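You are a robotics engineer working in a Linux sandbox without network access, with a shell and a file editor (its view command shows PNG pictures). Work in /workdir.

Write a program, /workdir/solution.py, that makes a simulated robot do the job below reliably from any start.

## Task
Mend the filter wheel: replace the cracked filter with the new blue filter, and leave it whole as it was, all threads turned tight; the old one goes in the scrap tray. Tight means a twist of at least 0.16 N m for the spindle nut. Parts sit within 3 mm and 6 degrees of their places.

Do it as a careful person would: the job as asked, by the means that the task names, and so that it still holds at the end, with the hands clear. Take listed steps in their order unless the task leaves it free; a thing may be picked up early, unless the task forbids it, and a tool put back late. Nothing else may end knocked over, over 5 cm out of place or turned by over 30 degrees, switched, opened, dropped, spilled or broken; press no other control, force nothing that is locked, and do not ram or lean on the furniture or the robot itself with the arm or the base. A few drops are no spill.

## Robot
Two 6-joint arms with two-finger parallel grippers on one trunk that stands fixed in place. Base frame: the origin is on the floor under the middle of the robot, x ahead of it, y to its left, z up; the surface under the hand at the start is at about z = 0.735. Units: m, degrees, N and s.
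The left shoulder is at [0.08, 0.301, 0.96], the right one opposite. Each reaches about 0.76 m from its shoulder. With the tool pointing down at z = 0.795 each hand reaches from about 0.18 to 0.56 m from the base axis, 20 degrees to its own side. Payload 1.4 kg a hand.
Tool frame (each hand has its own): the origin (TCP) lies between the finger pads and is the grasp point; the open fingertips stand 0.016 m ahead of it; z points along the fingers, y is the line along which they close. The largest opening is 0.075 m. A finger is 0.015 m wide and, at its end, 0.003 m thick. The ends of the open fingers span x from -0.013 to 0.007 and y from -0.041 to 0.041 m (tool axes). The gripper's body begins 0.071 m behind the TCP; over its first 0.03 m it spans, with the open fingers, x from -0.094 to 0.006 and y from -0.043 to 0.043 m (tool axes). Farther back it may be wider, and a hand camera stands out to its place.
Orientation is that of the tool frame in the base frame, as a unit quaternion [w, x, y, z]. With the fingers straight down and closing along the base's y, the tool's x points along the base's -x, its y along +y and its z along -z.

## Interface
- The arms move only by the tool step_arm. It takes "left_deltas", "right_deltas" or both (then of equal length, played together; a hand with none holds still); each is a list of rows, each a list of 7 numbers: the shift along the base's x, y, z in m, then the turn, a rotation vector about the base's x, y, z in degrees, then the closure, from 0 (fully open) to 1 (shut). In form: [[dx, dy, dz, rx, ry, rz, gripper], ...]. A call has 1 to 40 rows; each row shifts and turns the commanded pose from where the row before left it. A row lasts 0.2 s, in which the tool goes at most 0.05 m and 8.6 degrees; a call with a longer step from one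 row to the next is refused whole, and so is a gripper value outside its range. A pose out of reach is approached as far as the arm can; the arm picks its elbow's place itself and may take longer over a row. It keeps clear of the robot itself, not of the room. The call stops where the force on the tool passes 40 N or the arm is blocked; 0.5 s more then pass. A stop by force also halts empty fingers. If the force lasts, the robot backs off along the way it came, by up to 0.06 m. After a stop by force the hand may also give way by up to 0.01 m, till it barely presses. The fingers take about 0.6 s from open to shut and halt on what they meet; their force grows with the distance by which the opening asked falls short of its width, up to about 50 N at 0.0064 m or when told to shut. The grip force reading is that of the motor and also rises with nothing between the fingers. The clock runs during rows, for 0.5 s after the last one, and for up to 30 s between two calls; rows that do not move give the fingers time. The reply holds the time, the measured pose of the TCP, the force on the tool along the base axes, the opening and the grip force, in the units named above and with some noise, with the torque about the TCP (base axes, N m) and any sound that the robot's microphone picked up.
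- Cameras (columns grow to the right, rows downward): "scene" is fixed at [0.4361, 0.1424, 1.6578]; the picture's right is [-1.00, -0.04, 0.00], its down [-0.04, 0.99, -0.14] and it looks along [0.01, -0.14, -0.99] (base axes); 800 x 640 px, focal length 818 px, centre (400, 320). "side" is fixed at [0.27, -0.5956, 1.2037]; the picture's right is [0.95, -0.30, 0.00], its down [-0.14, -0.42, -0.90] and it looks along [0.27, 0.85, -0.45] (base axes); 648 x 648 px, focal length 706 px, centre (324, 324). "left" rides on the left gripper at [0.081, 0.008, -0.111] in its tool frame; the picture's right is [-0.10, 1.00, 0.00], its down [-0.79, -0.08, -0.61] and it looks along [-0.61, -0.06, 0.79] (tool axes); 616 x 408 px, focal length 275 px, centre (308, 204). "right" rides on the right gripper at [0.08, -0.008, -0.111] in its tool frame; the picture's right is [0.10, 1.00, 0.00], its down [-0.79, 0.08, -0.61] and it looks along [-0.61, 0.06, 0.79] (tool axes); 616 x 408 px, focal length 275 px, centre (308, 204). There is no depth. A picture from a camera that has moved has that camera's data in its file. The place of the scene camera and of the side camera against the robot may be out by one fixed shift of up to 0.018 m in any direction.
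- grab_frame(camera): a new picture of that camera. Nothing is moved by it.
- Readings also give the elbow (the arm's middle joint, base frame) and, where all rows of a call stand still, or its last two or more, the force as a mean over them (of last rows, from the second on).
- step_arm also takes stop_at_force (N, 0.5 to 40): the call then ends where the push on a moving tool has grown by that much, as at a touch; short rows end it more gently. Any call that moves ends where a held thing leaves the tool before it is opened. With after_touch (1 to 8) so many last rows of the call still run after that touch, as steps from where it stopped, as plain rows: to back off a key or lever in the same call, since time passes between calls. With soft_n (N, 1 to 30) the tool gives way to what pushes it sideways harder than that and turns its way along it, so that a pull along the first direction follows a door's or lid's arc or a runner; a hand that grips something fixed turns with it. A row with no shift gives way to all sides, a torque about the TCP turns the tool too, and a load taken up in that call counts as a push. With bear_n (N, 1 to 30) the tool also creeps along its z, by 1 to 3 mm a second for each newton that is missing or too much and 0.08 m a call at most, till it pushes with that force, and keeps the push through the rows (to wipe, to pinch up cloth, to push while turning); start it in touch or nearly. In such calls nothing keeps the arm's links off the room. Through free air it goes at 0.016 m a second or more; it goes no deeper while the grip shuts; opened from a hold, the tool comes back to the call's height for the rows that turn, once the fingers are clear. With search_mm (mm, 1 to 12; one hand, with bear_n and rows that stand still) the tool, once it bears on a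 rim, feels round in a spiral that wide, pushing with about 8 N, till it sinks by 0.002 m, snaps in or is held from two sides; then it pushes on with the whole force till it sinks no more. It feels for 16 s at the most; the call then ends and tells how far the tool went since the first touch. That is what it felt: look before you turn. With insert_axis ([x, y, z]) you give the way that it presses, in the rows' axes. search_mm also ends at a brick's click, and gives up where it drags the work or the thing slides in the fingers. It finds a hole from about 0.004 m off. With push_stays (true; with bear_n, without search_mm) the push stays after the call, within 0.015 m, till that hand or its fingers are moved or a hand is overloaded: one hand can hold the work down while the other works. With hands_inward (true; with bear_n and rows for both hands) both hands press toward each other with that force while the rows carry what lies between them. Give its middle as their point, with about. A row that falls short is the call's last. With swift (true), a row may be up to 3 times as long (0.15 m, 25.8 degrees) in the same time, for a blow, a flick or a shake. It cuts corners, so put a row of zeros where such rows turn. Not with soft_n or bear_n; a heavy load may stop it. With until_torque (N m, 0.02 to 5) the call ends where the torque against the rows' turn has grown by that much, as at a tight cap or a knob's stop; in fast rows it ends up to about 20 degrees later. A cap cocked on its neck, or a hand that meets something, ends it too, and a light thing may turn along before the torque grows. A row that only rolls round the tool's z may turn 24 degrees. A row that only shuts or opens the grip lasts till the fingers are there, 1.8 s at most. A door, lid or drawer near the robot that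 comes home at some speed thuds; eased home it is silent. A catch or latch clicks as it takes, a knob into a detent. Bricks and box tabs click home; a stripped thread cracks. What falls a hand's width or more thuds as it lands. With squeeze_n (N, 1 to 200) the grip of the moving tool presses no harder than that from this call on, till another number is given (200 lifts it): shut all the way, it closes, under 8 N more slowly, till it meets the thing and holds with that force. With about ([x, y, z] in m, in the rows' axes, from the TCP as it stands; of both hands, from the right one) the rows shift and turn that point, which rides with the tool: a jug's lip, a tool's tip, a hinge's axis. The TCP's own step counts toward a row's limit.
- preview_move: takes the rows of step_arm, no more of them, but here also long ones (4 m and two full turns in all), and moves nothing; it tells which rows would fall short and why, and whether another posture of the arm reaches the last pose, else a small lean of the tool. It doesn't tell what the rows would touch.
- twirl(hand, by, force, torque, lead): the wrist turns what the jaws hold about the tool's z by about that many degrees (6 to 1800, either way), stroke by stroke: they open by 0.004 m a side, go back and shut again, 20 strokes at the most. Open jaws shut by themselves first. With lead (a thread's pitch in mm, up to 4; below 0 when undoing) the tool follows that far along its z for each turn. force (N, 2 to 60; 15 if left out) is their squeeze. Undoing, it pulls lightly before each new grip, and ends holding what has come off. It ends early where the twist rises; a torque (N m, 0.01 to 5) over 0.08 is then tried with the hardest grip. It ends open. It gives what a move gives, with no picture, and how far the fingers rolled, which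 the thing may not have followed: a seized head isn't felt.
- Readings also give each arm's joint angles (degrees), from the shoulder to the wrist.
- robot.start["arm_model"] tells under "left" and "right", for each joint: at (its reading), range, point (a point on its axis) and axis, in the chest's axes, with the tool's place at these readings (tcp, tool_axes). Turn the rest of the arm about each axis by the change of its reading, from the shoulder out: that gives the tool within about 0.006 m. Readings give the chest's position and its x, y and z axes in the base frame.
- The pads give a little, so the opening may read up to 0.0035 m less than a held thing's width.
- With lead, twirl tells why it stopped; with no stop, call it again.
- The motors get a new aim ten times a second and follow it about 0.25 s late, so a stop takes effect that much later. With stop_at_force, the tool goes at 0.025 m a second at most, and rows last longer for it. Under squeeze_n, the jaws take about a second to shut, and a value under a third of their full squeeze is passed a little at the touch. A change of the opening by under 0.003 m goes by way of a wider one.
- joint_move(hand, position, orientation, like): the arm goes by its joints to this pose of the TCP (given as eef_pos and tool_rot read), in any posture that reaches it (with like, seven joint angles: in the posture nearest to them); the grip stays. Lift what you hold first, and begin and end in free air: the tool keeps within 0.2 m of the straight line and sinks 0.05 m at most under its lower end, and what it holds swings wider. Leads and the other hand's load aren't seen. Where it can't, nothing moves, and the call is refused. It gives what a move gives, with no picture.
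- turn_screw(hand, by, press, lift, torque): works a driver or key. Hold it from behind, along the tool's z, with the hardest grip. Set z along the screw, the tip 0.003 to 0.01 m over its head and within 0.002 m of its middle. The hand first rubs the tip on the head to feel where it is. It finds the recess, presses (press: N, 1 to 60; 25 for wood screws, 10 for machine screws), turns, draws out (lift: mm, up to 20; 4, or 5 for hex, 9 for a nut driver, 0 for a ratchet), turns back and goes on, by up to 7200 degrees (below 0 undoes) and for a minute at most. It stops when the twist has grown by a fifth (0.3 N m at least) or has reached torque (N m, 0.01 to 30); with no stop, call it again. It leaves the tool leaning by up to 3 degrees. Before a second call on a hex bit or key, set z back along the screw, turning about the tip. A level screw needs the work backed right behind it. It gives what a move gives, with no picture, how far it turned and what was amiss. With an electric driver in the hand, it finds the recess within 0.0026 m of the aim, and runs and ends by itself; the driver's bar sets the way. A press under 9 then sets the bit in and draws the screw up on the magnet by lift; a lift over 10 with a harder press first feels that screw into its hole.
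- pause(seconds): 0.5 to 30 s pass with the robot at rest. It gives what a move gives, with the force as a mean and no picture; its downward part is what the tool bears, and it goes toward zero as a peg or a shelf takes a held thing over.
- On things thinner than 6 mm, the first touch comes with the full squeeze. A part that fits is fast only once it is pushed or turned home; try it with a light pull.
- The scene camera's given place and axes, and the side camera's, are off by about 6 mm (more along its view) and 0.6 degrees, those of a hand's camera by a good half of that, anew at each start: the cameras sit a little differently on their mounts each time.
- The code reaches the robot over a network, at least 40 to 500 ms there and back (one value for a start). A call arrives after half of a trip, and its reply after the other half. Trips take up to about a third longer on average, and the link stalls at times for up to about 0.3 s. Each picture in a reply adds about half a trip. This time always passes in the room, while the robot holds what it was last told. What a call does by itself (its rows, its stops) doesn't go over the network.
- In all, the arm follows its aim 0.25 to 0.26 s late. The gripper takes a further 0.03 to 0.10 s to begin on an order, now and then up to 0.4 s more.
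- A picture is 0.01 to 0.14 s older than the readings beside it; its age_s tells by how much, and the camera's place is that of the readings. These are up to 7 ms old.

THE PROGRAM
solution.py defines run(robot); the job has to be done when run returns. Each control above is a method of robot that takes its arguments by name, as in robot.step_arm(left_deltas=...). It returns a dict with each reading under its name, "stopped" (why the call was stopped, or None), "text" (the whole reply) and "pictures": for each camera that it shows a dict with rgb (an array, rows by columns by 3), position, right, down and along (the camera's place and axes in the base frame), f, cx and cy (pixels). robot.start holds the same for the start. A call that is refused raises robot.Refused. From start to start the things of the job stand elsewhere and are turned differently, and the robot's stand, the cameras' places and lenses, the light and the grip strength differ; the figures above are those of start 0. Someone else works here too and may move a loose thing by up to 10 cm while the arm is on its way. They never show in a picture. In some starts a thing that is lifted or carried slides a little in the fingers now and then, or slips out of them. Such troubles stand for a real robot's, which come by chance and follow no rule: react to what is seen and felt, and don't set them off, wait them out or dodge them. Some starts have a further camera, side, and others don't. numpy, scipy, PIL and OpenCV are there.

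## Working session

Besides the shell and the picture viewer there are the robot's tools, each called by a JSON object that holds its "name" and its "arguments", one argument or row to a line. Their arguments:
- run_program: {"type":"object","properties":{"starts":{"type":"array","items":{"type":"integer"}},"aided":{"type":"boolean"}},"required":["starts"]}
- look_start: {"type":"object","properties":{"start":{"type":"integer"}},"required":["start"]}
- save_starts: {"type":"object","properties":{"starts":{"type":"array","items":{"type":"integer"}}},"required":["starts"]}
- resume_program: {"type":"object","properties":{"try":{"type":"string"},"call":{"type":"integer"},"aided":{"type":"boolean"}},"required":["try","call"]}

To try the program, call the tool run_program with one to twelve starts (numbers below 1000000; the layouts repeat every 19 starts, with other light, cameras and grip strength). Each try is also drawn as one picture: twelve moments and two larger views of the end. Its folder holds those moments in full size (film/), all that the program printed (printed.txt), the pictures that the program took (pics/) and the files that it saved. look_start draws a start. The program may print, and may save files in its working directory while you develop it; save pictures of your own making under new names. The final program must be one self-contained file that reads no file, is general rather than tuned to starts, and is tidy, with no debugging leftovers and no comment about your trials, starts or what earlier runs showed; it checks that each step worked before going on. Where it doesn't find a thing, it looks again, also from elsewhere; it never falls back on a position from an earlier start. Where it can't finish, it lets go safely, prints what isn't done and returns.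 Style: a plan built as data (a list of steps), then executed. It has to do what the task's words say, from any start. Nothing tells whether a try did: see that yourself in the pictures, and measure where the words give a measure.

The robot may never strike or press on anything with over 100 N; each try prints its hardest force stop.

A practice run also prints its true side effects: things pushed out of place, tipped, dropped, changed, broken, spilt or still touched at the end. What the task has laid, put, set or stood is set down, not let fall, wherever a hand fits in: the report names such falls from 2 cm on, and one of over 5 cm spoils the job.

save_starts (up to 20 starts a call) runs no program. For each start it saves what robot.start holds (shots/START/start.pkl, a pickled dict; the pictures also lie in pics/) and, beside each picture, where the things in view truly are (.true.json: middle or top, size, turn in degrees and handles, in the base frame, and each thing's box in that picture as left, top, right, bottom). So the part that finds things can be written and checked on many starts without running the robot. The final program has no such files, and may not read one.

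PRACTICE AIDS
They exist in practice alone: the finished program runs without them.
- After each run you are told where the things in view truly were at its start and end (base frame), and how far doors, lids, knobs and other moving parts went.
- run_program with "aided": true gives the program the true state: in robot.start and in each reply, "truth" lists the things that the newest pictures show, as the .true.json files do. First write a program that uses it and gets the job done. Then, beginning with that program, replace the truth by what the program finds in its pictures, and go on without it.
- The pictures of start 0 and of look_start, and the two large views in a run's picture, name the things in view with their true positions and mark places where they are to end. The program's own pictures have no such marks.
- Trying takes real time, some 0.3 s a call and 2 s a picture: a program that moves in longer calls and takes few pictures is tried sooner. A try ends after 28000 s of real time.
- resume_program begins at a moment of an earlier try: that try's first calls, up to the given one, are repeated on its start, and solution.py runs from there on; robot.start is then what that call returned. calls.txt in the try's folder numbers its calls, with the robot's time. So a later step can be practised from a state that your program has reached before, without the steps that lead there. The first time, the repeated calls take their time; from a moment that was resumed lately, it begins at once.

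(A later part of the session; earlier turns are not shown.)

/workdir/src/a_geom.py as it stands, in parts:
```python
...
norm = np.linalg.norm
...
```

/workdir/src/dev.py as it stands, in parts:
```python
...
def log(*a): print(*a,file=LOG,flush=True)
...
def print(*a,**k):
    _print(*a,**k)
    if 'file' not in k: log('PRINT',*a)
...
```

```bash
cd /workdir && cat src/dev.py | cut -c1-260; grep -n "close_in" runs/027_start100/log.txt | head -5
```

```text
# ================================================================ development harness
import pickle, time, sys, os
np.set_printoptions(precision=2,suppress=True,linewidth=220)
LOG=open('log.txt','w'); SHOTS=[]; DEV=dict(n=0,truth=[],job=None,clock=0)
def log(*a): print(*a,file=LOG,flush=True)
class Count:
    def __init__(s,robot): s._r=robot;s.start=robot.start;s.Refused=robot.Refused
    def __getattr__(s,k):
        if k.startswith('_'): raise AttributeError(k)
        f=getattr(s._r,k)
        def g(**kw):
            DEV['n']+=1;r=f(**kw);DEV['reply']=r;DEV['clock']=r.get('clock',DEV['clock'])
            if k=='grab_frame': DEV['truth']=r.get('truth',[])
            return r
        return g
def _rel(p):
    m=DEV['job'].scene.module
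    return (p[:3,3]-(m.place[:3,3] if m.at else 0))*1e3
_send=Arm.send
def send(s,rows,**k):
    before=s.place
    try: _send(s,rows,**k)
    finally:
        r=DEV['reply'];who=sys._getframe(1)
        while who.f_code.co_name in('follow','move','send','circle'): who=who.f_back
        extra=''.join(' | '+l for l in r['text'].split('\n') if l and not l.startswith(('left_','right_','chest','clock','left joint','right joint')))
        log(f"{DEV['n']:4d} t{DEV['clock']:.0f} {s.side[0]} {who.f_code.co_name} n{len(rows)} cmd{np.sum(rows,0)[:3]*1e3} got{(s.place-before)[:3,3]*1e3} at{_rel(s.place)} y{yaw_of(s.place):.0f} l{180-tilt_of(s.place):.0f} F{np.array(r[s.side+'_wrist_force'])}
Arm.send=send
_track=track;FITS=[]
def track(view,shape,guess,spread,others=(),*a,**k):
    f=_track(view,shape,guess,spread,others,*a,**k)
    view.fits=getattr(view,'fits',[])+[(shape,f,others,view.camera)]
    who=sys._getframe(1).f_code.co_name
    if who=='<genexpr>' or who=='find_near' or who=='<listcomp>': view.fits.pop()
    elif who!='search': log(f"       fit {who} share{f.share:.2f} n{f.count} d{(f.place-guess)[:3,3]*1e3} turn{turn_of(f.place[:3,:3]@guess[:3,:3].T)}")
    return f
_search=search
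def search(view,thing,*a,**k):
    n=len(getattr(view,'fits',[]));f=_search(view,thing,*a,**k);tried=getattr(view,'fits',[])[n:]
    if f: log(f"       {thing.name} share{f.share:.2f} n{f.count} tries{len(tried)}"+(f" d{(f.place-thing.place)[:3,3]*1e3} turn{turn_of(f.place[:3,:3]@thing.place[:3,:3].T)}" if thing.at else f" at{f.place[:3,3]}"))
    else: log(f"       {thing.name} NOT FOUND {[round(float(t[1].share),2) for t in tried][:8]}")
    if tried: view.fits=view.fits[:n]+[tried[-1] if f else max(tried,key=lambda t:t[1].share)]
    return f
_near=find_near
def find_near(view,shape,place,spread,others):
    f=_near(view,shape,place,spread,others)
    if f: view.fits=view.fits+[(shape,f,others,view.camera)];log(f"       near share{f.share:.2f} n{f.count} d{(f.place-place)[:3,3]*1e3} turn{turn_of(f.place[:3,:3]@place[:3,:3].T)}")
    else: log('       near NONE')
    return f
_observe=Scene.observe
def flush():
    v=DEV.pop('view',None)
    if v is None: return
    marks=[];c=v.camera
    for shape,f,others,cam in getattr(v,'fits',[]):
        v.camera=cam;marks.append(v.project(carry(f.place,shape.outline(v,f.place,others)[0])).astype(np.float32))
    v.camera=c
    SHOTS.append(dict(v.meta,rgb=cv2.imencode('.png',v.rgb)[1].tobytes(),camera=c,given=v.given,fingers=cv2.imencode('.png',v.fingers)[1].tobytes(),f=v.focal,centre=v.centre,marks=marks,sure=v.sure))
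def observe(s,camera):
    flush();who=sys._getframe(1)
    if who.f_code.co_name in('check',): who=who.f_back
    name=getattr(camera,'side',None) or camera.name
    log(f"{DEV['n']+1:4d} look#{len(SHOTS)} {name} {who.f_code.co_name}")
    v=_observe(s,camera);DEV['view']=v
    v.meta=dict(tag=f"{name[0]}:{who.f_code.co_name}",call=DEV['n'],truth=DEV['truth'],step=DEV.get('step'),slot=s.slot,tool=getattr(camera,'place',None),opening=getattr(camera,'opening',0),
        places={k:(t.place,getattr(t.base,'name',None) or getattr(t.base,'side',None),t.lost) for k,t in s.things.items() if t.at})
    load=getattr(camera,'load',None);M=[t for t in DEV['truth'] if t['name']=='filter module']
    if load and M:
        c=carry(load.place,(0,0,load.height*MM/2))-s.module.place[:3,3]
        T=[t for t in DEV['truth'] if load.name.split()[-1] in t['name'] and t['name']!='filter module']
        R=turn(UP*wrap(heading(s.module.place[:3,0])-M[0]['yaw'],180))
        E=[(c-R@(np.array(t['centre'])-(*M[0]['centre'][:2],TABLE)),t) for t in T]
        if E: e,t=min(E,key=lambda e:norm(e[0]));log(f"       belief-truth {t['name']} {e*1e3} tilt{t['tilt']}/{tilt_of(load.place):.1f}")
    return v
Scene.observe=observe
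_choose=Handler.choose
def choose(s,part,source,berth):
    t=time.time();c=_choose(s,part,source,berth);log(f"       choose {part.name} {source.place[:2,3]}->{berth.place[:2,3]}: {c} {time.time()-t:.1f}s");return c
Handler.choose=choose
class Saver(pickle.Pickler):
    def persistent_id(s,o):
        if isinstance(o,Count): return ('robot',)
        if isinstance(o,type) and o.__name__ in('Job','Scene','Arm','FixedCamera','Calibration','Thing','Berth','Grip','Shape','Posture','Tumbled'): return ('cls',o.__name__)
        if callable(o) and getattr(o,'__name__','')=='<lambda>': return ('none',)
def save_state(job,index):
    with open(f'state_{index}.pkl','wb') as f: Saver(f).dump((job,DEV['n']))
def load_state(path,robot):
    class L(pickle.Unpickler):
        def persistent_load(s,p): return robot if p[0]=='robot' else globals()[p[1]] if p[0]=='cls' else None
    job,DEV['n']=L(open(path,'rb')).load()
    for k,new in make_things().items():
        old=job.scene.things[k];i=old.postures.index(old.posture) if hasattr(old,'postures') else 0;old.__dict__.update({a:b for a,b in new.__dict__.items() if a not in('at','lost','fallen')});old.rest_in(old.postures[i])
    job.tried=[]
    if job.scene.slot is not None: job.scene.module.body=open_module(job.scene.slot)
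    return job
_print=print
def print(*a,**k):
    _print(*a,**k)
    if 'file' not in k: log('PRINT',*a)
ATTEMPTS=5
def run(robot):
    robot=Count(robot);t0=time.time()
    job=DEV['job']=load_state(f'/workdir/runs/{RESUME[0]}/state_{RESUME[1]}.pkl',robot) if RESUME else Job(robot)
    try:
        for index,step in list(enumerate(PLAN))[RESUME[1] if RESUME else 0:UNTIL]:
            DEV['step']=index;save_state(job,index);log(f"STEP {index} {describe(*step)} call {DEV['n']} real {time.time()-t0:.0f}s")
            if not job.perform(*step):
                job.perform(Job.recover);job.perform(Job.withdraw);print('Not done from',describe(*step));return
        save_state(job,UNTIL or len(PLAN));log(f"STEP end call {DEV['n']}")
        if 'extra' in globals(): extra(job)
        print(f"Done t={DEV['clock']:.0f} calls={DEV['n']} pics={len(SHOTS)}")
    finally:
        flush();pickle.dump(SHOTS,open('shots.pkl','wb'))
_identify=Scene.identify
def identify(s,views,part,spot,span):
    t=time.time();n=len(getattr(views[-1],'fits',[]));DEV['quiet']=True;ok=_identify(s,views,part,spot,span);DEV['quiet']=False
    v=views[-1];v.fits=getattr(v,'fits',[])[:n]+([(part.shape,Fit(part.place,1,1,None),(),v.camera)] if ok else [])
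    log(f"       identify {part.name} at{spot*1e3} span{span}: {ok and part.postures.index(part.posture)} {ok and (part.place[:3,3]-spot)*1e3} heading{ok and heading(part.place[:3,0]):.0f} {time.time()-t:.1f}s")
    return ok
Scene.identify=identify
26:  19 look#5 left close_in
33:  22 look#6 left close_in
36:  23 t35 l close_in n3 cmd[ -6.43   1.78 -20.91] got[ 12.09  -2.53 -15.7 ] at[  9.32  -0.35 149.62] y-76 l17 F[-8.   2.7 -0.8] Mz0.10 w39.8
37:  24 look#7 left close_in
41:  25 look#8 left close_in
```

```bash
cd /workdir && cat > t9.py <<'E'
import re,glob,numpy as np,collections
# sequences of final-approach errors in close_in (cmd*1.5)
seqs=[]
for f in glob.glob('runs/02[5-9]*/log.txt')+glob.glob('runs/03[23]*/log.txt'):
    cur=[]
    for l in open(f):
        m=re.match(r'\s*\d+ t\d+ . (\w+) n(\d+) cmd\[(.*?)\] got\[(.*?)\].*F\[(.*?)\]',l)
        if m:
            if m[1]=='close_in': cur.append((np.linalg.norm(np.array(m[3].split(),float)),np.linalg.norm(np.array(m[5].split(),float))))
            else:
                if len(cur)>=4: seqs.append((f,cur[4:],l.split()[3]))
                cur=[]
        elif 'PRINT' in l and cur:
            if len(cur)>=4: seqs.append((f,cur[4:],'FAIL '+l[6:60].strip()))
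            cur=[]
print(len(seqs),collections.Counter(len(s[1]) for s in seqs))
for k in range(5):
    e=np.array([s[1][k][0]*1.5 for s in seqs if len(s[1])>k and not s[2].startswith('FAIL')])
    if len(e): print(k,len(e),np.percentile(e,[50,90,99,100]).round(1))
for s in seqs:
    if s[2].startswith('FAIL') or len(s[1])>=5: print(s[0][5:18],[(round(a*1.5,1),round(b)) for a,b in s[1]],s[2])
E
python3 t9.py
```

```text
507 Counter({0: 351, 1: 99, 2: 52, 3: 5})
0 155 [2.1 3.7 5.5 6. ]
1 56 [2.5 4.3 5.7 5.9]
2 5 [2.9 3.1 3.2 3.3]
026_start12/l [] FAIL set aside baffle ring: the baffle ring is not where it
025_start10/l [] FAIL fit new filter: the new filter is not where it was
025_start10/l [] FAIL fit new filter: the new filter is not where it was
025_start14/l [(np.float64(2.9), 6), (np.float64(4.3), 8)] FAIL fit new filter: the fingers do not get round the new f
025_start11/l [] FAIL fit new filter: the new filter is not where it was
025_start11/l [] FAIL fit new filter: the new filter is not where it was
026_start38/l [] FAIL set aside baffle ring: the baffle ring is not where it
033_start5/lo [] FAIL fit new filter: the fingers do not get round the new f
033_start62/l [] FAIL scrap cracked filter: the fingers do not get round the
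033_start62/l [] FAIL fit new filter: the fingers do not get round the new f
033_start62/l [] FAIL fit new filter: the fingers do not get round the new f
033_start62/l [] FAIL fit new filter: the fingers do not get round the new f
033_start7/lo [] FAIL retry the fingers do not get round the spindle nut
033_start43/l [] FAIL scrap cracked filter: the fingers do not get round the
```

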